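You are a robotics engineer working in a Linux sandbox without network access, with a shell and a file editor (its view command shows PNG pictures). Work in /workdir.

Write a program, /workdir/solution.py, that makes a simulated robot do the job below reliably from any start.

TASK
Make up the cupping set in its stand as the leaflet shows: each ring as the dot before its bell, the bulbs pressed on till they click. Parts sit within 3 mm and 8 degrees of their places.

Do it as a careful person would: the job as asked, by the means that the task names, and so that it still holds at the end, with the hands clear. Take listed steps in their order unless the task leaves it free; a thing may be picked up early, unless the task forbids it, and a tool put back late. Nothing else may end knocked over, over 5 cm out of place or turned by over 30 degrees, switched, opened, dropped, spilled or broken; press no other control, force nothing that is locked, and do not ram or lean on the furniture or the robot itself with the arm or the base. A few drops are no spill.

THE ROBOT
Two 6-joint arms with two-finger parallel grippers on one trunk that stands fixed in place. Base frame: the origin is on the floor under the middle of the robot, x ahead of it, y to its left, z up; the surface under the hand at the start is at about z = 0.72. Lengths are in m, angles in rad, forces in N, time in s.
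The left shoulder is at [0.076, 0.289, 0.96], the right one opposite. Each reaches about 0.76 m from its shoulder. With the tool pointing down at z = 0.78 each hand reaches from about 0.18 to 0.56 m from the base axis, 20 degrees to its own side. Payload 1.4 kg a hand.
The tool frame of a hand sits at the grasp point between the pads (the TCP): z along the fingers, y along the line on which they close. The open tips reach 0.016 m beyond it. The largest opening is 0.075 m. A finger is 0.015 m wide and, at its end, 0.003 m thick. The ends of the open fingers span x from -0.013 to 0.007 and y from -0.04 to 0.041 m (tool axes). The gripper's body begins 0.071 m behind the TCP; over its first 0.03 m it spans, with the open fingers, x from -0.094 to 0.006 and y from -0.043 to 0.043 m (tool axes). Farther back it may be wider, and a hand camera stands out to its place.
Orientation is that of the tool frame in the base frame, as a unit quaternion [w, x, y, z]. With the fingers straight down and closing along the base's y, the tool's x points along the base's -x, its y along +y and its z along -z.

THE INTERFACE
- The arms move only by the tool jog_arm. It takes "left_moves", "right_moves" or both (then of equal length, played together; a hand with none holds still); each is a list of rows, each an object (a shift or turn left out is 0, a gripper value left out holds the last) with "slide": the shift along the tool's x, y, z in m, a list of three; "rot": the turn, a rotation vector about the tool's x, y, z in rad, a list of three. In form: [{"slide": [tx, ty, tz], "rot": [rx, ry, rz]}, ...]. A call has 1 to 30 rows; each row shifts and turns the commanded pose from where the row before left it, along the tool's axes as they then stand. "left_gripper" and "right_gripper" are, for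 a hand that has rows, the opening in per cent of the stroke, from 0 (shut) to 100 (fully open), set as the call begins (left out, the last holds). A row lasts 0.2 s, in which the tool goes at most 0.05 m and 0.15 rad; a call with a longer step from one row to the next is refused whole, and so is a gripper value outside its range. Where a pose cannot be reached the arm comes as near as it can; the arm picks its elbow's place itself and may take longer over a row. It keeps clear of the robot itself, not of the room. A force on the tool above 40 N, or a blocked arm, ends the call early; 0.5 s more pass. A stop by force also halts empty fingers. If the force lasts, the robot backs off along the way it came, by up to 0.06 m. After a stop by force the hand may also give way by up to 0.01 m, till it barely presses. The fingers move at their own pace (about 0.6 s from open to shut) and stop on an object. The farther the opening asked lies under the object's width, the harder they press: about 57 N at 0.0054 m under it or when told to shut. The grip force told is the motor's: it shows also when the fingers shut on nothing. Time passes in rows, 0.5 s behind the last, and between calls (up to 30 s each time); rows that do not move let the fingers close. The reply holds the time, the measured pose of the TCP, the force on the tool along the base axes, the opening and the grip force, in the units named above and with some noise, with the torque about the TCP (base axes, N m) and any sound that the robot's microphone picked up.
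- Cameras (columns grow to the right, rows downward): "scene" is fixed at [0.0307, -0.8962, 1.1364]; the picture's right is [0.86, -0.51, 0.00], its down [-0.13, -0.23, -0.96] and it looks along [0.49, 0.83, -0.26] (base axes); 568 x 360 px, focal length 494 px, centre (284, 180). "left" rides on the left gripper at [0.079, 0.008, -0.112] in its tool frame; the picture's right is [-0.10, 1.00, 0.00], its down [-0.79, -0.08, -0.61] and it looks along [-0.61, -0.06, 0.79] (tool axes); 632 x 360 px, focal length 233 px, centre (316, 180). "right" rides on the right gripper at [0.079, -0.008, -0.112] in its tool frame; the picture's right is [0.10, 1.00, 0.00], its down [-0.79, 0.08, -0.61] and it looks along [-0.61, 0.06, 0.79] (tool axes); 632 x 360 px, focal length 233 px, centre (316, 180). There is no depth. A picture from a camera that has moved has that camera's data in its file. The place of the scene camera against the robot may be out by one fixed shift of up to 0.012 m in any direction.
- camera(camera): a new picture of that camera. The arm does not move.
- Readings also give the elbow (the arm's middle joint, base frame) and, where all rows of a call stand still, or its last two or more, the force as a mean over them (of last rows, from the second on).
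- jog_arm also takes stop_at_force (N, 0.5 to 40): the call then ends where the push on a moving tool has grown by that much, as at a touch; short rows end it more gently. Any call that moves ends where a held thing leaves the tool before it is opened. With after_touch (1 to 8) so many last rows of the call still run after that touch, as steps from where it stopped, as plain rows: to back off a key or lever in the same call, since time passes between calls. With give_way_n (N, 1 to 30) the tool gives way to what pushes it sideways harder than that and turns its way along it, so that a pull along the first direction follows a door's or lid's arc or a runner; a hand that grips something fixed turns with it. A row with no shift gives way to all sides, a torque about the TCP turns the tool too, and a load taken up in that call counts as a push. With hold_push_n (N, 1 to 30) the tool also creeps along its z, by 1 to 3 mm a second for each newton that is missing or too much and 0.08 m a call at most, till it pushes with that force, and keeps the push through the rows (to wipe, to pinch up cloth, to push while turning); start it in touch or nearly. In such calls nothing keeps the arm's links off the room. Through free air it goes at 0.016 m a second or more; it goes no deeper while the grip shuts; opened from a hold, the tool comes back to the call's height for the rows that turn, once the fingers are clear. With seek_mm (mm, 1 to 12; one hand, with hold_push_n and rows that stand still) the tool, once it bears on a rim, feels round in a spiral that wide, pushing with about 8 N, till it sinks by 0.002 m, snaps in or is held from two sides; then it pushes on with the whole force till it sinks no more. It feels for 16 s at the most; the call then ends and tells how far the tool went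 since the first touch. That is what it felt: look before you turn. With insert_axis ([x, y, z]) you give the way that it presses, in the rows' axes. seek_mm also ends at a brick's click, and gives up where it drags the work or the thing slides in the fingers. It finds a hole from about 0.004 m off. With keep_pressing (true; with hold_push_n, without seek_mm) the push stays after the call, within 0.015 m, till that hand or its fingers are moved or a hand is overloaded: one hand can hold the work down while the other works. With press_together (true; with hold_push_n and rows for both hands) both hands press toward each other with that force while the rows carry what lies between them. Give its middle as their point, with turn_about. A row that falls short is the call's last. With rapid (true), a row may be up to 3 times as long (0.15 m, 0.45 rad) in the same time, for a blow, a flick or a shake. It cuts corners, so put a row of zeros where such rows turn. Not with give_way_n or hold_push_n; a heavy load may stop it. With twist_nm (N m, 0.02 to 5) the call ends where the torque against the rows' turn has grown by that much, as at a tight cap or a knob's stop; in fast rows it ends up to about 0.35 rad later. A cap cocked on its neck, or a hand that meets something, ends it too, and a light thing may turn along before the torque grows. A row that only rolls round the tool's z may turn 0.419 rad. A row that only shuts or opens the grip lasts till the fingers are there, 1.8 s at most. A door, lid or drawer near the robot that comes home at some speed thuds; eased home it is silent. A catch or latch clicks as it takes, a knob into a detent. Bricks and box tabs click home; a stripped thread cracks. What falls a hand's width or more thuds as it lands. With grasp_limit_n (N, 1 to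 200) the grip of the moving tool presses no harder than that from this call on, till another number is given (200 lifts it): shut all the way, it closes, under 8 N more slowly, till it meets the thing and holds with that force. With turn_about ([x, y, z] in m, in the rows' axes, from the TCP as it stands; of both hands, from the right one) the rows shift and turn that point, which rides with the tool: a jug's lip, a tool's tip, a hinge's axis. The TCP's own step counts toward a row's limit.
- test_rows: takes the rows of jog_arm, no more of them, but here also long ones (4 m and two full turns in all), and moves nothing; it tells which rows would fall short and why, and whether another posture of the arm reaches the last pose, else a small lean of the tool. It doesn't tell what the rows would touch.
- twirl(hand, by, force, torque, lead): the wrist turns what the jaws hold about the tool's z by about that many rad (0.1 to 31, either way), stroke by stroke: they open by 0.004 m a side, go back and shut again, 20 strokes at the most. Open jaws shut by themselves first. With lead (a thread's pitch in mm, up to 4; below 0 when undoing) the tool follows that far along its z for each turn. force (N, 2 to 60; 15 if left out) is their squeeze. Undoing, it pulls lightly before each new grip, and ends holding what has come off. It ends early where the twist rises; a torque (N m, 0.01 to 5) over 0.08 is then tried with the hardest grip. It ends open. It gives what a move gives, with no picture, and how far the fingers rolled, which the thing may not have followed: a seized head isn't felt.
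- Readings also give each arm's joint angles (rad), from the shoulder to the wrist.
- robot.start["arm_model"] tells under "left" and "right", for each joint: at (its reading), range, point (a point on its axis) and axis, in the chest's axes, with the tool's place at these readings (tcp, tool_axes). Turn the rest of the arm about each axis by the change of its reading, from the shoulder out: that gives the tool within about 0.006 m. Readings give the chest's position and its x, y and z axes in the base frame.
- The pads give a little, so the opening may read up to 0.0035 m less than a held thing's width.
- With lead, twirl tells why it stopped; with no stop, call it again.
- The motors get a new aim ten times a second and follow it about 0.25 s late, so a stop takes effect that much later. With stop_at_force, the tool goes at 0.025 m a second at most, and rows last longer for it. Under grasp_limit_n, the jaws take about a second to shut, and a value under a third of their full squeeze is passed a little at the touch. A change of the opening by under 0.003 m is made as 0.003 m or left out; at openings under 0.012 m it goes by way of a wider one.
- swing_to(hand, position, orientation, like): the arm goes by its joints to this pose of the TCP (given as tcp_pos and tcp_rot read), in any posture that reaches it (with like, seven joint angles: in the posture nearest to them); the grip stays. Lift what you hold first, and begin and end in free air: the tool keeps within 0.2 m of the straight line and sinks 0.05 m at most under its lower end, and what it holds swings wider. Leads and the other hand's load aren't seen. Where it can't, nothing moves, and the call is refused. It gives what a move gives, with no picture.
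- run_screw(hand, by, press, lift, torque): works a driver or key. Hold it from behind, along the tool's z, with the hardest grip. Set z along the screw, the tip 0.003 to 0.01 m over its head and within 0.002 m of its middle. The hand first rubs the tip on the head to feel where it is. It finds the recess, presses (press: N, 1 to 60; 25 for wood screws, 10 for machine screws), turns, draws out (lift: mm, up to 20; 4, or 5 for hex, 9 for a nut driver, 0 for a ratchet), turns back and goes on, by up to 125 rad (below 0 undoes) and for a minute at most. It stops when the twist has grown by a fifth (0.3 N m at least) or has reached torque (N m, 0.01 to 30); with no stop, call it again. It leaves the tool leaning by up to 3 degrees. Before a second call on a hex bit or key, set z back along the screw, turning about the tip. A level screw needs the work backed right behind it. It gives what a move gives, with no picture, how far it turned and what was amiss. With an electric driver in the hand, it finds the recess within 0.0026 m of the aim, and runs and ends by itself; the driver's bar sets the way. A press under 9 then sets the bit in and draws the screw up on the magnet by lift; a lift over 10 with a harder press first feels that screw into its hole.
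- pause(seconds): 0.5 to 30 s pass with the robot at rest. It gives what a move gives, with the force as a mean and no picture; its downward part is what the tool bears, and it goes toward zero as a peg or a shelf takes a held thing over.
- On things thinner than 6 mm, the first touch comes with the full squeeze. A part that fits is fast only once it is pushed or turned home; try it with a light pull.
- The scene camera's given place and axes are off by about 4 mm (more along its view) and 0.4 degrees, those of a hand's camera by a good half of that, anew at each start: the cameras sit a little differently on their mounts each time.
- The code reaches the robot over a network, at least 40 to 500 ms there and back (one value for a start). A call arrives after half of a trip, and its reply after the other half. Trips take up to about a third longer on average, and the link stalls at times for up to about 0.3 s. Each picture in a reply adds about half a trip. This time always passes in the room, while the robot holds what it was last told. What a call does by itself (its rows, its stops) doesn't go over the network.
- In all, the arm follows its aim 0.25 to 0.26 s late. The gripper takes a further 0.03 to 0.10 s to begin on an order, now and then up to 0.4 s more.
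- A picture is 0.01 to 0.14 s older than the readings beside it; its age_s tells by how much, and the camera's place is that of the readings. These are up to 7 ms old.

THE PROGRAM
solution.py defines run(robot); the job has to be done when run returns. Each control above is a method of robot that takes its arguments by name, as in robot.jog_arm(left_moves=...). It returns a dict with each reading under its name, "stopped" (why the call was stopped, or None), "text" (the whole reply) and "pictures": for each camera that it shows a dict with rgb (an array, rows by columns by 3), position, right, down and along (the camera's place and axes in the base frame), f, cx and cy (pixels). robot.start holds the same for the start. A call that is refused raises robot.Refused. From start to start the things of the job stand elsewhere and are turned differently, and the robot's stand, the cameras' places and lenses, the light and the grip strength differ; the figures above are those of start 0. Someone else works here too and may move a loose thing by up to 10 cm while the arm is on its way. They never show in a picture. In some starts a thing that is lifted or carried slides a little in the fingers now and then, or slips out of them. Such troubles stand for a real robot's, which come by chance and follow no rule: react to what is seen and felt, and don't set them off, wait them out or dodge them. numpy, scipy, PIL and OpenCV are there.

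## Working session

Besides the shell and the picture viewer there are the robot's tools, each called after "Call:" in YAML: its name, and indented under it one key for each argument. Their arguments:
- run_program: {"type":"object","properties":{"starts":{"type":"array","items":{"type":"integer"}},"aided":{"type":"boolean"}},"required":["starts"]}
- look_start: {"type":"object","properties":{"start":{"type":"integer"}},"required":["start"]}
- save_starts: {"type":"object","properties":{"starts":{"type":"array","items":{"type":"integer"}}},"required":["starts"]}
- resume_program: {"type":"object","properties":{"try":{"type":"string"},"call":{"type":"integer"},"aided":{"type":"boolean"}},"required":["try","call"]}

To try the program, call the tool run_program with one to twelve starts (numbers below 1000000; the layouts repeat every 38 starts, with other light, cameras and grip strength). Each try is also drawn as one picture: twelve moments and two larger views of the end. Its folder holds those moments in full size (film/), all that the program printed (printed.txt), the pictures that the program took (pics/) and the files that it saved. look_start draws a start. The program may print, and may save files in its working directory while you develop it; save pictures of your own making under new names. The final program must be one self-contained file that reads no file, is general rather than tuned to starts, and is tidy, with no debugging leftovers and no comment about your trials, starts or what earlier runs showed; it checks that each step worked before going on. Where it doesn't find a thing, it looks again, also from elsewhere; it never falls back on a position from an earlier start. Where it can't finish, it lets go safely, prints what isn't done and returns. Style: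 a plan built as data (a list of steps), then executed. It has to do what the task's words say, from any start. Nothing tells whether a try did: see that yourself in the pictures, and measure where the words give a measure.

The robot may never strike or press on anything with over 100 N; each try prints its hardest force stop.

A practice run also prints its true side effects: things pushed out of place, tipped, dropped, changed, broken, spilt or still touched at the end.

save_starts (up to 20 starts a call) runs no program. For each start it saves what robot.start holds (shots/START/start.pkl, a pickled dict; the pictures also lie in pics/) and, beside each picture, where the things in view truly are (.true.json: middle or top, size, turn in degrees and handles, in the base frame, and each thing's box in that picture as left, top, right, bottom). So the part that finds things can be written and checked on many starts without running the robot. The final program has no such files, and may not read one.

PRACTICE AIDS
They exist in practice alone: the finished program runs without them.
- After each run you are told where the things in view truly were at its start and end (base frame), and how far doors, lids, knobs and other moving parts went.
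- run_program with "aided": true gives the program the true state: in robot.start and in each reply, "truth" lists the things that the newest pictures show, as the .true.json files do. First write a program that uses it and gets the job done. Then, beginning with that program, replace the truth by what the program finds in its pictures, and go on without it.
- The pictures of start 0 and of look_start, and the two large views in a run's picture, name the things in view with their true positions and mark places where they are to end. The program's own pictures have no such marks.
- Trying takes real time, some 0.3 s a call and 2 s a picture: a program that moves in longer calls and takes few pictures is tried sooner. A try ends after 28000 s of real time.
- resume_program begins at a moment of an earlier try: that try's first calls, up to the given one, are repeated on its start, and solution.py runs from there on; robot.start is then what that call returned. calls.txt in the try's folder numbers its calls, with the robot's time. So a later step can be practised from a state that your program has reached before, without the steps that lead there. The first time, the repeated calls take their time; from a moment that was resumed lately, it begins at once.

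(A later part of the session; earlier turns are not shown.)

```bash
cd /workdir && wc -l src/*.py && cat build.py dev.py && cat solution.py
```

```text
  141 src/a_geom.py
  193 src/b_pic.py
   68 src/c_parts.py
  320 src/c_sight.py
   69 src/d_hand.py
  219 src/e_arm.py
  166 src/f_plan.py
  134 src/g_job.py
 1310 total
import glob,sys
open('/workdir/main.py','w').write(''.join(open(f).read() for f in sorted(glob.glob('/workdir/src/*.py'))).rstrip('\n')+'\n')
import pickle,time,numpy as np,cv2
np.set_printoptions(precision=1,suppress=True,linewidth=170)
class Logged:
    """records every call"""
    def __init__(s,r): s._r=r;s.start=r.start;s.Refused=r.Refused;s.n=0;s.t=0;s.truth=[];s.calls=[];s.views=[];s.f=open('out.txt','w');s.S=None;s.notes=[]
    def __getattr__(s,n):
        f=getattr(s._r,n)
        def g(**k):
            r=f(**k);s.n+=1;s.t=r.get('time',s.t)
            if n=='camera': s.truth=r.get('truth') or []
            else:
                extra=[l for l in r['text'].split('\n') if not l.startswith(('time','left_','right_','chest','left joints','right joints','truth')) and l.strip()]
                if extra or r['stopped']: s.say('  call',n,r['stopped'],' | '.join(extra)[:300])
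            s.calls.append((n,{a:b for a,b in k.items()},{a:b for a,b in r.items() if a not in('pictures','text')}));return r
        return g
    def say(s,*a): print('%d %.0fs'%(s.n,s.t),*a,file=s.f,flush=True)
    def save(s): pickle.dump((s.calls,s.views,s.notes),open('log.pkl','wb'))
def hook(M,R):
    pic=M.Arm.picture
    def picture(a):
        v=pic(a);v.n=R.n;R.last=(v,a);return v
    M.Arm.picture=picture
    look=M.Job.look
    def look2(J,a,*x,**k):
        v=look(J,a,*x,**k)
        R.views.append(dict(n=v.n,h=a.side,w=a.width,q=a.q.copy(),hand_eye=a.hand_eye,C=v.camera,fitted=v.fitted,white=a.white,truth=R.truth,f=v.f,in_hand=J.in_hand if J.held else None,held=J.held.shape.name if J.held else None,parts=[(p.shape.name,p.pose) for p in J.world.parts]))
        if not v.fitted: R.say('  stand not fitted')
        for t in R.truth:
            if t['name']=='cupping stand' and R.S is None: R.S=np.array(t['centre'])*[1,1,0]
        return v
    M.Job.look=look2
    def against(part,P):
        mid=P[:3,3]+P[:3,2]*part.shape.height/2;key={'oil':'oil','mus':'jade','bul':'bulb'}.get(part.shape.name[:3]) or ('ring' if part.shape.bore else part.shape.name.split()[0]+' cupping')
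        T=[t for t in R.truth if key in t['name'] and 'centre' in t]
        s='at %s t%.0f'%((mid-(0,0,.72))*1000,M.angle_between(P[:3,2],M.UP)/M.DEG)
        if T and R.S is not None:
            t=min(T,key=lambda t:M.norm(t['centre']-R.S-mid));s+=' err %s true t%d'%((mid+R.S-t['centre'])*1000,t['tilt'])
        return s
    def note(kind,*a):
        if a and isinstance(a[0],M.Part):
            R.notes.append((R.n,kind,a[0].shape.name,a[1],a[4] if len(a)>4 else None))
            x=a[4] if len(a)>4 else None
            if isinstance(x,np.ndarray) and x.shape==(4,4): x='hand %s %s'%((x[:3,3]+x[:3,2]*a[0].shape.height/2)*1000,x[:3,2]*57.3)
            elif isinstance(x,tuple): x=' '.join('%.2f'%y for y in x)
            R.say(kind,a[0].shape.name,against(a[0],a[1]),'%d/%d'%a[2:4],x)
        else: R.say(kind,*[('%s %s'%(x[:3,3]*1000,x[:3,2]*57.3) if isinstance(x,np.ndarray) and x.shape==(4,4) else round(x,4) if isinstance(x,float) else x) for x in a])
    M.note=note
import sys; sys.path.insert(0,'/workdir')
import main
from main import *
from dev import *
def run(robot):
    R=Logged(robot);hook(main,R)
    try: go(R)
    finally: R.save()
def insert(J,arm,goal,rise):
    foot=J.in_hand[:3,3];N=main.note
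    for z in (rise-.002,rise-.006)+tuple(np.arange(rise-.012,-.0081,-.006)):
        arm.edge_to(goal(z),0,step=.002,rest=2);N('  down',z,arm.miss(goal(0),foot)*1000,np.array(arm.reply[arm.side+'_mean force']))
    axis=arm.tool()[:3,:3].T@-UP
    arm.jog([],rest=3,hold_push_n=20 if J.held.shape is BULB else 6,seek_mm=4,insert_axis=axis.tolist());N('  seek',arm.miss(goal(0),foot)*1000,arm.force)
    arm.command=forward(arm.q)
Job.insert=insert
def go(R):
    J=Job(R);w=J.world
    for b in J.arms: J.park(b)
    for b in J.arms: J.survey(b)
    P=[Part(x) for x in [BOTTLE,MUSHROOM]+BELLS+RINGS+[BULB]*4];find_parts(P,[],J.views);w.parts=P
    P[10:]=sorted(P[10:],key=lambda p:-p.pose[1,3])
    st=[(pose(p=(*BOTTLE_HOLE[:2],STAND_Z-.012)),.012),(pose(p=(*MUSHROOM_HOLE[:2],STAND_Z-.015)),.015)]
    st+=[(pose(p=(SEAT_X,y,STAND_Z-SEAT_DEPTH)),.007) for y in SEAT_Y]
    st+=[(pose(p=(SEAT_X,y,STAND_Z-SEAT_DEPTH+.041)),.021) for y in SEAT_Y]
    st+=[(pose(p=(SEAT_X,y,STAND_Z-SEAT_DEPTH+.051)),.011) for y in SEAT_Y]
    last=None
    for part,(T,rise) in zip(P,st):
        t=best_transfer(w,J.arms,part,T,rise+.008)
        R.say('=====',part.shape.name,t and (t.arm.side,round(t.hold.tilt/DEG),t.hold.width,round(t.cost,1)))
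        if t is None: continue
        if last and last is not t.arm: J.park(last)
        last=t.arm
        J.pick(part,t);J.place(t,T,rise)
    J.park(last)
```

```bash
cd /workdir && cat src/a_geom.py src/b_pic.py
```

```text
import copy
import itertools
from dataclasses import dataclass, field

import cv2
import numpy as np
from scipy.spatial.transform import Rotation

# ---------------------------------------------------------------- poses

UP = np.array([0.0, 0.0, 1.0])
DOWN = np.diag([-1.0, 1.0, -1.0])  # tool axes with the fingers straight down
DEG = np.pi / 180


def turn(axis, angle):
    """Rotation matrices about axis 0, 1 or 2, for one angle or an array of them."""
    c, s = np.cos(angle), np.sin(angle)
    i, j = (axis + 1) % 3, (axis + 2) % 3
    R = np.zeros(np.shape(angle) + (3, 3))
    R[..., axis, axis] = 1
    R[..., i, i] = R[..., j, j] = c
    R[..., j, i], R[..., i, j] = s, -s
    return R


def pose(R=np.eye(3), p=(0, 0, 0)):
    T = np.zeros(np.broadcast_shapes(np.shape(R)[:-2], np.shape(p)[:-1]) + (4, 4))
    T[..., :3, :3], T[..., :3, 3], T[..., 3, 3] = R, p, 1
    return T


def shifted(T, shift):
    return pose(T[..., :3, :3], T[..., :3, 3] + shift)


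def inv(T):
    return np.linalg.inv(T)


def from_twist(v):
    return pose(Rotation.from_rotvec(v[3:]).as_matrix(), v[:3])


def to_twist(T):
    return np.r_[T[:3, 3], Rotation.from_matrix(T[:3, :3]).as_rotvec()]


def carry(T, points):
    return points @ np.swapaxes(T[..., :3, :3], -1, -2) + T[..., None, :3, 3]


def norm(v):
    return np.linalg.norm(v, axis=-1)


def unit(v):
    return v / (norm(v)[..., None] + 1e-12)


def angle_between(a, b):
    return np.arccos(np.clip(np.sum(unit(a) * unit(b), -1), -1, 1))


def bend(a, b):
    """The least rotation that takes direction a to direction b."""
    return Rotation.from_rotvec(unit(np.cross(a, b)) * angle_between(a, b)).as_matrix()


def tool_pose(p, heading, tilt):
    """Fingers leaning from straight down towards `heading` by `tilt`, closing on a level line."""
    return pose(turn(2, heading) @ turn(1, -tilt) @ DOWN, p)


def between(A, B, share):
    v = to_twist(inv(A) @ B)
    return A @ from_twist(v * share)


# ---------------------------------------------------------------- the arm's chain
# Angles are counted from the posture with a square elbow and the fingers down. The chain starts
# on the first joint's axis at the height of the shoulder.

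JOINT_AXES = (2, 1, 1, 1, 0, 2)
LINKS = np.array([(0, 0, 0), (.02, 0, 0), (0, 0, .264), (.245, 0, .06), (0, 0, -.0739), (0, 0, 0)])
FLANGE = pose(DOWN, (-.044, 0, -.1664))
LOW = np.array([-2.5, -1.535, -1.535, -3.106, -1.53, -2.059])
HIGH = np.array([2.5, 2.059, 1.483, -.035, 1.53, 2.059])
MASSES = ((1.3, (0, 0, .13)), (1.0, (.12, 0, .05)), (.45, (0, 0, -.04)), (.4, (0, 0, 0)), (.7, (0, 0, -.06)))


def chain(q):
    """The frames of the six joints and of the tool."""
    frames, T = [], np.eye(4)
    for j, axis in enumerate(JOINT_AXES):
        T = T @ pose(turn(axis, q[..., j]), LINKS[j])
        frames.append(T)
    return frames + [T @ FLANGE]


def forward(q):
    return chain(q)[-1]


def jacobian(q):
    """The tool's shift and turn per joint angle, in the chain's base axes."""
    frames = chain(q)
    axes = np.array([F[:3, a] for F, a in zip(frames, JOINT_AXES)])
    levers = frames[-1][:3, 3] - np.array([F[:3, 3] for F in frames[:6]])
    return np.hstack([np.cross(axes, levers), axes]).T


def backward(T):
    """Joint angles with the elbow up for tool poses; NaN where out of reach."""
    R = T[..., :3, :3]
    wrist = T[..., :3, 3] - .044 * R[..., 0] - .1664 * R[..., 2]
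    swing = np.arctan2(wrist[..., 1], wrist[..., 0])
    Q = turn(2, -swing) @ R @ DOWN
    pitch = np.arctan2(Q[..., 0, 2], Q[..., 2, 2])
    x = norm(wrist[..., :2]) + .0739 * np.sin(pitch) - .02
    z = wrist[..., 2] + .0739 * np.cos(pitch)
    upper, fore = .264, np.hypot(.245, .06)
    c = (x * x + z * z - upper ** 2 - fore ** 2) / (2 * upper * fore)
    elbow = np.where(abs(c) < 1, np.arccos(np.clip(c, -1, 1)), np.nan)
    shoulder = np.arctan2(x, z) - np.arctan2(fore * np.sin(elbow), upper + fore * c)
    elbow = elbow - np.arctan2(.245, .06)
    return np.stack([swing, shoulder, elbow, pitch - shoulder - elbow,
                     -np.arcsin(np.clip(Q[..., 1, 2], -1, 1)), np.arctan2(Q[..., 1, 0], Q[..., 1, 1])], -1)


def weight_torques(q):
    frames = chain(q)
    torques = np.zeros(q.shape)
    for k, (mass, centre) in enumerate(MASSES, 1):
        at = frames[k][..., :3, :3] @ np.array(centre, float) + frames[k][..., :3, 3]
        for j in range(1, k + 1):
            moment = np.cross(at - frames[j][..., :3, 3], -9.81 * mass * UP)
            torques[..., j] += np.sum(moment * frames[j][..., :3, JOINT_AXES[j]], -1)
    return torques


# ---------------------------------------------------------------- the stand and its board
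# The world frame has its origin on the floor under the middle of the stand, x towards its back row.

TABLE_Z, BOARD_Z, STAND_Z = .720, .728, .752
STAND = (-.068, .068, -.135, .135)
BOARD = (-.150, .160, -.250, .250)
SEAT_X, DOT_X, DOT_RADIUS, SEAT_DEPTH = -.022, -.059, .005, .007
SEAT_Y = (.108, .047, -.021, -.096)
BELL_RADII = (.015, .019, .023, .027)
BOTTLE_HOLE, MUSHROOM_HOLE = (.044, .070, .0168), (.044, -.060, .0068)


def inside(box, p, margin=0.0):
    return ((p[..., 0] > box[0] - margin) & (p[..., 0] < box[1] + margin)
            & (p[..., 1] > box[2] - margin) & (p[..., 1] < box[3] + margin))


def ground(p):
    return np.where(inside(STAND, p), STAND_Z, np.where(inside(BOARD, p), BOARD_Z, TABLE_Z))


def circle(count):
    t = (np.arange(count) + .5) * 2 * np.pi / count
    return np.c_[np.cos(t), np.sin(t), 0 * t]


def landmark_edges():
    """Points on the edges of the stand and the board, with their outward direction and kind."""
    points, outward, kinds = [], [], []

    def add(p, out, kind):
        points.append(p)
        outward.append(np.broadcast_to(out, p.shape))
        kinds.extend([kind] * len(p))

    for (x0, x1, y0, y1), z, kind, step in ((STAND, STAND_Z, "stand", .006), (BOARD, BOARD_Z, "board", .008)):
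        corners = np.array([(x0, y0, z), (x1, y0, z), (x1, y1, z), (x0, y1, z)])
        for a, b in zip(corners, np.roll(corners, -1, 0)):
            share = np.linspace(0, 1, int(norm(b - a) / step))[1:-1, None]
            add(a + share * (b - a), np.cross(unit(b - a), UP), kind)
    for y, radius in zip(SEAT_Y, BELL_RADII):
        add((SEAT_X, y, STAND_Z) + (radius + .0003) * circle(30), circle(30), "hole")
        add((DOT_X, y, STAND_Z) + DOT_RADIUS * circle(12), circle(12), "dot")
    for x, y, radius in (BOTTLE_HOLE, MUSHROOM_HOLE):
        add((x, y, STAND_Z) + radius * circle(24), circle(24), "hole")
    return np.vstack(points), np.vstack(outward), np.array(kinds)


EDGE_POINTS, EDGE_OUTWARD, EDGE_KINDS = landmark_edges()


# ---------------------------------------------------------------- pictures

class View:
    """A picture of a hand's camera, with the camera's pose and the pixels that the hand hides."""

    def __init__(self, picture, camera):
        self.rgb = cv2.GaussianBlur(picture["rgb"].astype(np.float32), (0, 0), .6)
        self.f, self.centre = picture["f"], np.array([picture["cx"], picture["cy"]])
        self.size = np.array(self.rgb.shape[1::-1])
        self.camera = camera
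        self.hidden = np.zeros(self.rgb.shape[:2], np.uint8)
        self.maps, self.in_hand = {}, False

    def project(self, points, camera=None):
        camera = self.camera if camera is None else camera
        c = (points - camera[:3, 3]) @ camera[:3, :3]
        return c[..., :2] / np.maximum(c[..., 2:], 1e-3) * self.f + self.centre

    def sample(self, image, pixels):
        flat = np.clip(pixels.reshape(-1, 2) - .5, -10, 5000).astype(np.float32)
        padded = np.resize(flat, (len(flat) // 1000 + 1, 1000, 2))
        values = cv2.remap(image, padded, None, cv2.INTER_LINEAR, borderMode=cv2.BORDER_REPLICATE)
        return values.reshape(-1, *image.shape[2:])[:len(flat)].reshape(pixels.shape[:-1] + image.shape[2:])

    def open_at(self, pixels, hidden=None):
        within = np.all((pixels > 3) & (pixels < self.size - 3), -1)
        index = np.clip(pixels, 0, self.size - 1).astype(int)
        return within & ((self.hidden if hidden is None else hidden)[index[..., 1], index[..., 0]] == 0)

    def paint(self, mask, points, margin):
        """Marks the convex outline of the points, grown by `margin` pixels."""
        ahead = (points - self.camera[:3, 3]) @ self.camera[:3, 2] > .01
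        if ahead.sum() > 2:
            hull = cv2.convexHull(np.clip(self.project(points[ahead]), -3000, 3000).astype(np.int32))
            cv2.fillConvexPoly(mask, hull, 1)
            cv2.polylines(mask, [hull], True, 1, 2 * margin + 1)

    def behind_stand(self, points):
        ray = self.camera[:3, 3] - points
        share = (STAND_Z - points[..., 2:]) / ray[..., 2:]
        blocked = inside(STAND, points + share * ray, .001) | inside(STAND, points + share / 2 * ray)
        return blocked & (share[..., 0] > 0)

    def across(self, points, along, out, camera):
        """Where edge points show, and the directions in the picture that cross the edge outwards."""
        pixels = self.project(points, camera)
        normals = unit(self.project(points + 1e-4 * along, camera) - pixels)[:, ::-1] * (1, -1)
        outward = np.sum((self.project(points + 1e-4 * out, camera) - pixels) * normals, 1)
        return pixels, normals * np.where(outward < 0, -1, 1)[:, None]

    def profiles(self, image, pixels, normals, reach):
        """Values across edges, from inside to outside, in steps of half a pixel."""
        steps = np.arange(-reach - 1, reach + 1.01, .5)
        across = pixels[:, None] + steps[:, None] * normals[:, None]
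        along = (normals[:, ::-1] * (1, -1))[:, None]
        return sum(self.sample(image, across + k * along) for k in (-1, 0, 1)) / 3


def strongest(response, reach, least):
    """Where each row of edge responses peaks, in pixels from its middle, and whether it does."""
    steps = np.linspace(-reach, reach, response.shape[1])
    best = np.clip(np.argmax(response * np.exp(-.3 * (steps / reach) ** 2), 1), 1, len(steps) - 2)
    a, b, c = (response[np.arange(len(best)), best + k] for k in (-1, 0, 1))
    return steps[best] + .25 * (a - c) / np.minimum(a - 2 * b + c, -1e-6), (b >= a) & (b >= c) & (b > least)


def robust_fit(misses, start, information, scale, rounds=3):
    """Gauss-Newton fit of small changes to edge misses in pixels, with a prior at zero.

    Returns the changes, the misses left and the information that the edges alone give."""
    x = np.array(start, float)
    for _ in range(rounds):
        r = misses(x)
        J = np.array([misses(x + 1e-5 * e) - r for e in np.eye(len(x))]).T / 1e-5
        weights = 1 / (1 + (r / scale) ** 2) ** 2 / max(scale, .7) ** 2
        H = J.T @ (J * weights[:, None])
        x = x - np.linalg.solve(H + information, J.T @ (weights * r) + information @ x)
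    return x, misses(x), H


def track_stand(view, guess, spread, reaches, hidden=None):
    """Fits the camera's pose to the edges of the stand and the board.

    `spread` is the covariance of `guess`. Returns the pose, the information on it, the number of
    edge points that fit and the number in sight."""
    x, H, fitting, in_sight = np.zeros(6), np.zeros((6, 6)), 0, 0
    facing = np.sum(unit(guess[:3, 3] - EDGE_POINTS) * EDGE_OUTWARD, 1)
    usable = ~((EDGE_KINDS == "hole") & (facing > -.15))
    view.camera = guess
    usable &= ~(view.behind_stand(EDGE_POINTS) & (EDGE_KINDS == "board"))
    for reach in reaches:
        camera = guess @ from_twist(x)
        pixels = view.project(EDGE_POINTS, camera)
        chosen = np.flatnonzero(usable & view.open_at(pixels, hidden))
        if len(chosen) < 12:
            return guess, np.zeros((6, 6)), 0, len(chosen)
        points, out = EDGE_POINTS[chosen], EDGE_OUTWARD[chosen]
        pixels, normals = view.across(points, np.cross(UP, out), out, camera)
        values = view.profiles(view.rgb, pixels, normals, reach)
        step = (values[:, 4:] - values[:, :-4]) / (values.mean(1, keepdims=True) + 15)
        light, kind = step.mean(2), EDGE_KINDS[chosen, None]
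        response = np.select([kind == "dot", kind == "hole", (kind == "board") | (facing[chosen, None] > .1)],
                             [1.5 * norm(step - light[..., None]), light, -light], step[..., 2])
        offsets, found = strongest(response, reach, .06)
        points, normals, seen = points[found], normals[found], (pixels + offsets[:, None] * normals)[found]
        x, left, H = robust_fit(lambda v: np.sum((view.project(points, guess @ from_twist(v)) - seen) * normals, 1),
                                x, np.linalg.inv(spread), reach / 3)
        fitting, in_sight = int(np.sum(abs(left) < .8)), len(chosen)
    return guess @ from_twist(x), H, fitting, in_sight


def wood_scores(view, camera, points, cell):
    """For a level grid of points, how much each looks like the stand's middle: wood with a pale rim all round."""
    pixels = view.project(points, camera)
    seen = view.open_at(pixels).astype(np.float32)
    rgb = view.sample(view.rgb, pixels) + 10
    warmth = np.log(rgb[..., 0] / rgb[..., 2]) * seen

    def mean(x, y, depth, width):
        size, shift = (int(width / cell), int(depth / cell)), (-round(x / cell), -round(y / cell))
        share = np.roll(cv2.blur(seen, size), shift, (0, 1))
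        return np.where(share > .25, np.roll(cv2.blur(warmth, size), shift, (0, 1)) / (share + 1e-6), np.nan)

    wood = np.stack([mean(x, y, .06, .09) for x in (-.034, .034) for y in (-.088, 0, .088)])
    rim = np.stack([mean(-.1, 0, .03, .26), mean(.1, 0, .03, .26), mean(0, -.16, .13, .03), mean(0, .16, .13, .03)])
    contrast = np.nan_to_num(wood[:, None] - rim[None], nan=0)
    return np.minimum(contrast, .7).mean((0, 1)) + .3 * contrast.min((0, 1))


def stand_candidates(view, centre, yaws, nods):
    """Likely poses of the camera against the stand, the best first. The stand is looked for around `centre`."""
    cell, found = .006, []
    grid = np.stack(np.meshgrid(np.arange(-.3, .3, cell), np.arange(-.5, .5, cell), [0], indexing="ij"), -1)[:, :, 0]
    for yaw, nod in itertools.product(yaws, nods):
        camera = view.camera @ pose(turn(0, nod))
        points = grid @ turn(2, yaw).T + (*centre, STAND_Z - .006)
        scores = wood_scores(view, camera, points, cell)
        best = np.unravel_index(np.argmax(scores), scores.shape)
        found.append((scores[best], inv(pose(turn(2, yaw), points[best] * (1, 1, 0))) @ camera))
    return [camera for _, camera in sorted(found, key=lambda f: -f[0])[:8]]
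```

```bash
cd /workdir && cat src/c_parts.py src/c_sight.py
```

```text
# ---------------------------------------------------------------- the parts
# Every part is a body of revolution. Its frame sits in the middle of its foot, with z along its axis.

@dataclass(eq=False)
class Shape:
    name: str
    look: str
    pieces: list  # convex pieces, each a list of (height, radius) in mm
    grips: list  # (height, radius) in mm where the fingers take it, and how much the planner dislikes that
    squeeze: float  # N
    bore: float = 0.0  # radius of a hole right through it
    blank: tuple = ()  # ranges of height that don't have its look

    def __post_init__(self):
        self.pieces = [np.array(p, float) / 1000 for p in self.pieces]
        self.skins = [(p[:, None, 1:] * circle(40) + p[:, None, :1] * UP).reshape(-1, 3) for p in self.pieces]
        self.skin = np.vstack(self.skins)
        self.profile = np.vstack(self.pieces)
        self.height, self.radius = self.profile.max(0)
        solid = np.zeros((600, 400), np.uint8)  # half millimetres, from 0.1 m under the foot
        for p in self.pieces:
            corners = np.vstack([(p[0, 0], 0), p, (p[-1, 0], 0)])[:, ::-1] * 2000 + (0, 200)
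            cv2.fillPoly(solid, [corners.round().astype(np.int32)], 1)
        outer, inner = (cv2.distanceTransform(m, cv2.DIST_L2, 5) for m in (1 - solid, solid))
        self.distances = (outer - np.maximum(inner - 1, 0)) / 2000

    def distance(self, P, points):
        local = (points - P[:3, 3]) @ P[:3, :3]
        rows = np.clip(local[..., 2] * 2000 + 200.5, 0, 599).astype(int)
        return self.distances[rows, np.minimum(np.hypot(local[..., 0], local[..., 1]) * 2000 + .5, 399).astype(int)]

    def balls(self):
        z = np.arange(.002, self.height, .006)
        return z[:, None] * UP, np.interp(z, *self.profile[np.argsort(self.profile[:, 0], kind="stable")].T)


def bell(name, radius):
    r = radius * 1000
    dome = [(22 + 20 * np.sin(a), 7.7 + (r - 7.7) * np.cos(a)) for a in np.arange(0, 91, 15) * DEG]
    return Shape(name + " bell", "glass", [[(0, r)] + dome, [(40, 7.7), (51, 7.7)], [(51, 6), (62, 6)]],
                 [(47, 7.7, 0), (15, r, 0)], 20)


def ring(colour):
    return Shape(colour + " ring", colour, [[(0, 12.3), (10, 12.3)]], [(5, 12.3, 0)], 5, bore=.0083)


BOTTLE = Shape("oil bottle", "brown", [[(0, 16.3), (57, 16.3), (63, 13), (68, 9)], [(68, 10.7), (86, 10.7)]],
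               [(77, 10.7, 0), (48, 16.3, 0)], 25, blank=((.012, .050), (.067, .1)))
MUSHROOM = Shape("mushroom", "jade", [[(0, 6.5), (34, 6.5)], [(33, 10), (36, 17), (39, 18.8), (44, 16), (48, 9), (50, 2)]],
                 [(39, 18.8, 0)], 25)
BULB = Shape("bulb", "pink", [[(0, 10.5), (15, 10.5)],
                              [(29 - 18 * np.cos(a), 18 * np.sin(a)) for a in np.arange(30, 181, 15) * DEG]],
             [(29, 18, 0)], 20)
BELLS = [bell(name, r) for name, r in zip(("tiny", "small", "medium", "large"), BELL_RADII)]
RINGS = [ring(colour) for colour in ("yellow", "green", "blue", "purple")]


@dataclass(eq=False)
class Part:
    shape: Shape
    pose: np.ndarray = None  # None while it is lost
    placed: bool = False

    def middle(self):
        return self.pose[:3, 3] + self.pose[:3, 2] * self.shape.height / 2


# ---------------------------------------------------------------- seeing the parts

# Colours as log(red / green), log(green / blue) and log(brightness), each against the board's.
PALETTE = {
    "pale": [(0, 0, 0), (.02, .03, -.4), (0, -.03, -.15), (-.07, -.08, .25), (-.03, -.06, .1), (.03, .04, -1)],
    "mat": [(-.13, .04, -.15), (-.17, .08, -.7), (-.07, .03, -.3)],
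    "wood": [(.18, .2, -.1), (.23, .3, -.6), (.1, .14, 0), (.07, .22, .1)],
    "dark": [(-.02, -.08, -1.9)],
    "glass": [(-.09, -.06, -.3), (-.16, -.04, -.4), (-.08, -.06, -.7)],
    "pink": [(.33, -.13, -.2), (.37, -.07, -.8), (.2, -.14, .05)],
    "brown": [(.36, .27, -1.3), (.2, .1, -1.6), (.45, .4, -1.2)],
    "jade": [(-.35, .18, -.35), (-.29, .2, -1.1)],
    "yellow": [(.05, .6, -.2), (.12, .95, -.7), (.05, .55, -1), (-.05, .4, 0), (.12, .7, -1.6)],
    "green": [(-.5, .33, -.8), (-.7, .55, -1.2), (-.42, .33, -1.5)],
    "blue": [(-.42, -.52, -.7), (-.3, -.35, -1.2)],
    "purple": [(.25, -.62, -.8), (.12, -.38, -1.2)],
}
GREENS = ["jade", "green"]
COLOUR_LOW, COLOUR_STEP, COLOUR_CELLS = np.array([-.8, -.8, -2.2]), np.array([.012, .012, .1]), (120, 150, 28)
LEAFLET_FOOT, LEAFLET_FACE = np.array([.172, 0, TABLE_Z]), unit(np.array([-.28, 0, .125]))


def level_grid(box, step):
    x, y = np.meshgrid(np.arange(box[0], box[1], step), np.arange(box[2], box[3], step), indexing="ij")
    points = np.stack([x, y, 0 * x], -1)
    points[..., 2] = ground(points)
    return points


def board_colour(view):
    points = level_grid(BOARD, .01).reshape(-1, 3)
    pixels = view.project(points)
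    colours = view.sample(view.rgb, pixels)
    usable = view.open_at(pixels) & ~inside(STAND, points, .005) & ~view.behind_stand(points) & (colours.max(1) < 251)
    return np.median(colours[usable], 0) if usable.sum() > 150 else None


def colour_tables():
    """For each look and each cell of colours: 1 where it clearly is this look, -1 where it clearly isn't."""
    cells = np.stack(np.meshgrid(*(np.arange(n) for n in COLOUR_CELLS), indexing="ij"), -1).reshape(-1, 3)
    colours = (COLOUR_LOW + cells * COLOUR_STEP).astype(np.float32)
    distances = {look: np.minimum.reduce([norm((colours - np.float32(c)) * np.float32((1, 1, .2))) for c in samples])
                 for look, samples in PALETTE.items()}
    tables = {}
    for look in PALETTE:
        own = GREENS if look in GREENS else [look]
        near = np.minimum.reduce([distances[n] for n in own])
        far = np.minimum.reduce([d for n, d in distances.items() if n not in own])
        tables[look] = np.clip(2.5 * (far - near) / (far + near + .02), -1, 1)
    return tables


COLOUR_TABLES = colour_tables()


def colour_features(rgb, white):
    logs = np.log(rgb + 5) - np.log(white + 5)
    return np.stack([logs[..., 0] - logs[..., 1], logs[..., 1] - logs[..., 2], logs.mean(-1)], -1)


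def sort_colours(view, white):
    """Gives the view its pixels' colour cells, and the pictures in which glass shows."""
    cells = np.round((colour_features(view.rgb, np.float32(white)) - COLOUR_LOW) / COLOUR_STEP).astype(int)
    view.cells = np.ravel_multi_index(np.moveaxis(cells, -1, 0), COLOUR_CELLS, mode="clip").astype(np.int32)
    view.blueness = np.log(view.rgb + 10) @ np.float32((-1.6, 0, .6))
    # Glass before wood looks pale, so pale counts as glass where nothing pale is behind.
    pale, wood = np.zeros((2,) + view.hidden.shape, np.uint8)
    view.paint(pale, level_grid(BOARD, .0099).reshape(-1, 3) * (1, 1, 0) + UP * BOARD_Z, 3)
    view.paint(pale, level_grid((0, .3, -.4, .4), .02).reshape(-1, 3)[:, [0, 1, 0]] * (.447, 1, 1) + LEAFLET_FOOT, 3)
    view.paint(wood, level_grid((-.064, .065, -.132, .133), .008).reshape(-1, 3), 0)
    glass = evidence(view, "glass")
    view.maps["glass"] = np.where(pale > wood, glass, np.maximum(glass, np.minimum(evidence(view, "pale"), .5)))


def evidence(view, look):
    if look not in view.maps:
        view.maps[look] = COLOUR_TABLES[look][view.cells]
    return view.maps[look]


def outline(shape, view, P):
    """Points on the outline of a part in a view, their pixels and the directions that cross it outwards."""
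    def hull(skin):
        points = carry(P, skin)
        pixels = view.project(points)
        order = cv2.convexHull(pixels.astype(np.float32), returnPoints=False)[:, 0]
        return np.c_[skin[:, 2], points, pixels][np.r_[order, order[0]]]

    def along(corners):
        way = np.r_[0, np.cumsum(norm(np.diff(corners[:, 4:], axis=0)))]
        count = int(np.clip(way[-1] / 3, 12, 80))
        at = ((np.arange(count) + .5) * way[-1] / count + np.array([[0], [-1], [1]])) % way[-1]
        here, before, after = np.stack([np.interp(at, way, c) for c in corners.T], -1)
        return np.c_[here, unit(after[:, 4:] - before[:, 4:])[:, ::-1] * (1, -1)]

    def outside(corners, edge):
        normals = unit(np.diff(corners[:, 4:], axis=0))[:, ::-1] * (1, -1)
        return (edge[:, 4:6] @ normals.T - np.sum(corners[1:, 4:] * normals, 1)).max(1)

    hulls, edges = [hull(skin) for skin in shape.skins], []
    for corners in hulls:
        edge = along(corners)
        for other in hulls:
            edge = edge if other is corners else edge[outside(other, edge) > 1.5]
        edges.append(edge)
    if shape.bore:
        mouths = [hull(shape.bore * circle(40) + z * UP) for z in (0, shape.height)]
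        for corners, other in (mouths, mouths[::-1]):
            edge = along(corners)
            edges.append(edge[outside(other, edge) < -1.5] * (1, 1, 1, 1, 1, 1, -1, -1))
    edge = np.vstack(edges)
    for low, high in shape.blank:
        edge = edge[(edge[:, 0] < low) | (edge[:, 0] > high)]
    return edge[:, 1:4], edge[:, 4:6], edge[:, 6:]


def scale_at(view, point):
    """Pixels per metre at this point; 0 if it is out of sight."""
    depth = (point - view.camera[:3, 3]) @ view.camera[:3, 2]
    return view.f / depth if depth > .05 and np.all(abs(view.project(point) - view.centre) < view.size / 2) else 0


def contrasts(shape, view, P, shifts, hidden=None):
    """For shifts of a part: the sum over its outline of how much it looks like an edge, and the share in sight."""
    points, _, normals = outline(shape, view, P)
    pixels = view.project(points + shifts[:, None])
    across = normals * scale_at(view, P[:3, 3] + P[:3, 2] * shape.height / 2) * .001
    seen = view.open_at(pixels, hidden) & ~view.behind_stand(points + .002 * UP)
    inner, outer = (5, 1.5) if shape.look == "glass" else (2, 2.5)
    inner, outer = pixels - inner * across, pixels + outer * across
    look = evidence(view, shape.look)
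    values = (view.sample(look, inner) - view.sample(look, outer)) / 2
    if shape.look == "glass":
        values = values / 2 + np.clip(view.sample(view.blueness, inner) - view.sample(view.blueness, outer), -.3, .3) / .6
    return (values * seen).mean(1), seen.mean(1)


def edge_offsets(shape, view, pixels, normals, reach, scale):
    """How far outside the predicted outline the part's edge shows, in pixels, and where it does."""
    if shape.look == "glass":
        half = int(np.clip(round(.004 * scale), 2, 12))
        values = view.profiles(view.blueness, pixels - GLASS_INSET * scale * normals, normals, reach + half / 2 - 1)
        sums = np.cumsum(np.pad(values, ((0, 0), (1, 0))), 1)
        boxes = (sums[:, half:] - sums[:, :-half]) / half
        return strongest(boxes[:, :-half - 1] - boxes[:, half + 1:], reach, .06)
    values = view.profiles(evidence(view, shape.look), pixels, normals, reach)
    offsets, found = strongest(values[:, :-4] - values[:, 4:], reach, .35)
    values = view.profiles(view.rgb, pixels + offsets[:, None] * normals, normals, 2)
    change = unit(values[:, -2] - values[:, 3])[:, None]
    finer, sharp = strongest(np.sum((values[:, 5:-1] - values[:, 1:-5]) * change, 2), 1.5, 10)
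    return offsets + finer * sharp, found


GLASS_INSET = .0012
VIEW_BLUR = .0004  # how far the outline as a whole may be off in one view


def edge_equations(shape, view, P, reach, hidden):
    """Normal equations for the shift and turn of a part about its middle, from one view; and the edge counts."""
    middle = P[:3, 3] + P[:3, 2] * shape.height / 2
    scale = scale_at(view, middle)
    if not scale:
        return np.zeros((6, 6)), np.zeros(6), np.zeros(2)
    points, pixels, normals = outline(shape, view, P)
    seen = view.open_at(pixels, hidden)
    if not view.in_hand:
        seen &= ~view.behind_stand(points + .002 * UP)
    if seen.sum() < 6:
        return np.zeros((6, 6)), np.zeros(6), np.zeros(2)
    points, pixels, normals = points[seen], pixels[seen], normals[seen]
    offsets, found = edge_offsets(shape, view, pixels, normals, max(2, round(reach * scale)), scale)
    slopes = np.sum((view.project(points[:, None] + 1e-5 * np.eye(3)) - pixels[:, None]) * normals[:, None], 2) / 1e-5
    J = np.hstack([slopes, np.cross(points - middle, slopes), normals])
    spread = max(reach / 2.5, .001 if shape.look == "glass" else .0005) * scale + .3
    weights = found / (1 + (offsets / spread) ** 2) ** 2 / spread ** 2 / 2
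    H, b = J.T @ (J * weights[:, None]), J.T @ (weights * offsets)
    gain = H[:6, 6:] @ inv(H[6:, 6:] + np.eye(2) / (VIEW_BLUR * scale) ** 2)
    counts = np.sum(found & (abs(offsets) < spread)), len(offsets)
    return H[:6, :6] - gain @ H[6:, :6], b[:6] - gain @ b[6:], np.array(counts)


def moved(P, pivot, change):
    R = Rotation.from_rotvec(change[3:]).as_matrix()
    return pose(R @ P[:3, :3], R @ (P[:3, 3] - pivot) + pivot + change[:3])


def lowest_gap(shape, P):
    """The point of a part that is nearest to the ground, and its height over it."""
    points = carry(P, shape.skin)
    gaps = points[:, 2] - ground(points)
    return points[np.argmin(gaps)], gaps.min()


def fit_part(shape, start, sights, information, reaches, resting=False):
    """Fits a part's pose to its outline in (view, hidden) pairs.

    `information` tells how well the shift and turn about its middle are known at `start`. Returns the
    pose, the information on it, the number of edge points that fit and the number in sight."""
    P, total = start, np.zeros(6)
    for reach in reaches:
        middle = P[:3, 3] + P[:3, 2] * shape.height / 2
        H, b, counts = (sum(x) for x in zip(*[edge_equations(shape, v, P, reach, hidden) for v, hidden in sights]))
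        if resting:
            point, gap = lowest_gap(shape, P)
            J, weight = np.r_[UP, np.cross(point - middle, UP)], 1 / (.0005 ** 2 + gap ** 2)
            H, b = H + weight * np.outer(J, J), b - weight * J * gap
        change = np.linalg.solve(H + information, b - information @ total)
        P, total = moved(P, middle, change), total + change
    return P, H + information, *counts


def loose(shift, angle):
    return np.diag(np.repeat([shift, angle], 3) ** -2.0)


def resting_pose(shape, middle, R):
    P = pose(R, middle - R[:, 2] * shape.height / 2)
    under = carry(P, shape.skin)
    return shifted(P, UP * (ground(middle) - under[:, 2].min()))


def fit_resting(shape, start, sights, reaches=(.008, .006, .005, .004, .003, .003, .002, .0015)):
    """Like fit_part, for a part that lies or stands on the ground; upright, if it is nearly so."""
    P, information, fitting, in_sight = fit_part(shape, start, sights, loose(.01, .3), reaches, True)
    if shape.bore and P[2, 2] < 0:
        P = P @ pose(turn(0, np.pi), UP * shape.height)
    if angle_between(P[:3, 2], UP) < max(5 * DEG, 2 * np.sqrt(np.diag(inv(information))[3:5].max())):
        upright = resting_pose(shape, P[:3, 3] + P[:3, 2] * shape.height / 2, np.eye(3))
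        return fit_part(shape, upright, sights, np.diag([1e4, 1e4, 1e10, 1e7, 1e7, 1e7]), reaches[-2:])
    return P, information, fitting, in_sight


SEARCHED = (-.33, .17, -.42, .345)
LYING = [turn(2, yaw) @ turn(1, tilt) for tilt in (75 * DEG, 100 * DEG) for yaw in np.arange(0, 360, 30) * DEG]
LEANING = [turn(2, yaw) @ turn(1, tilt) for tilt in (30 * DEG, 90 * DEG) for yaw in np.arange(0, 360, 60) * DEG]


def spots(look, views, box, heights, count):
    """Places at which most views show this look, the clearest first."""
    cell = .004
    points = level_grid(box, cell) + np.multiply.outer(heights, UP)[:, None, None]
    total, weight = np.zeros(points.shape[:-1]), np.full(points.shape[:-1], .7)
    for view in views:
        pixels = view.project(points)
        seen = view.open_at(pixels) & ~view.behind_stand(points)
        total += seen * view.sample(evidence(view, look), pixels)
        weight += seen
    scores = np.array([cv2.blur(np.maximum(layer + .3, 0), (5, 5)) for layer in total / weight]).max(0)
    found = []
    for _ in range(count):
        best = np.unravel_index(np.argmax(scores), scores.shape)
        if scores[best] < .15:
            break
        found.append(points[0][best] - heights[0] * UP)
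        scores[norm(points[0][..., :2] - found[-1][:2]) < .03] = 0
    return found


def best_views(views, point, count):
    useful = [v for v in views if scale_at(v, point) and v.open_at(v.project(point))]
    return sorted(useful, key=lambda v: norm(v.camera[:3, 3] - point))[:count]


def likeliest_poses(shape, spot, views, count=3):
    """Resting poses near the spot that match the views best."""
    shifts = level_grid(np.repeat(spot[:2], 2) + (-.015, .016, -.015, .016), .003).reshape(-1, 3) - spot
    tried = []
    for R in [np.eye(3)] + (LEANING if shape.bore else LYING):
        P = resting_pose(shape, spot, R)
        values, shares = (sum(x) for x in zip(*[contrasts(shape, v, P, shifts) for v in views]))
        scores = values / (shares + .5)
        tried.append((scores.max() + .05 * (R[2, 2] == 1), shifted(P, shifts[np.argmax(scores)])))
    return [P for _, P in sorted(tried, key=lambda t: -t[0])[:count]]


def clarity(shape, P, sights):
    """How clearly a part shows at this pose: 1 at best, 0 for not at all; and in how many views."""
    values, shares = (sum(x)[0] for x in zip(*[contrasts(shape, v, P, np.zeros((1, 3)), hidden) for v, hidden in sights]))
    return values / (shares + .3), shares


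def masked(view, part, parts):
    """The view, with the pixels that the hand or other parts hide of this part."""
    hidden = view.hidden.copy()
    eye = view.camera[:3, 3]
    for other in parts:
        if other is not part and other.pose is not None and scale_at(view, other.middle()):
            if other.shape.look == part.shape.look or norm(other.middle() - eye) < norm(part.middle() - eye):
                for skin in other.shape.skins:
                    view.paint(hidden, carry(other.pose, skin), 2)
    return view, hidden


def find_parts(lost, known, views, box=SEARCHED):
    """Gives poses to those of the lost parts that the views show clearly."""
    finds = []
    for look in {part.shape.look for part in lost}:
        shapes = {part.shape for part in lost if part.shape.look == look}
        count = sum(part.shape.look == look for part in lost + known) + 2
        for spot in spots(look, views, box, SPOT_HEIGHTS.get(look, (.006,)), count):
            near = best_views(views, spot + .01 * UP, 5)
            for shape in shapes if near else ():
                sights = [masked(v, Part(shape, pose(p=spot)), known) for v in near]
                for start in likeliest_poses(shape, spot, near):
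                    P, _, fitting, in_sight = fit_resting(shape, start, sights)
                    finds.append(((clarity(shape, P, sights)[0] + fitting / (in_sight + 5)) / 2, Part(shape, P)))
    taken = list(known)
    for score, find in sorted(finds, key=lambda f: -f[0]):
        part = next((p for p in lost if p.shape is find.shape and p.pose is None), None)
        if part and score > CLEAR and all(o.shape.distance(o.pose, find.middle()) > .005 and
                                          find.shape.distance(find.pose, o.middle()) > .005 for o in taken):
            part.pose, part.score = find.pose, score
            taken.append(part)
    return finds


CLEAR = .2
SPOT_HEIGHTS = {"glass": (.016, .028), "pink": (.022,), "brown": (.005, .016, .058), "jade": (.016, .04)}
```

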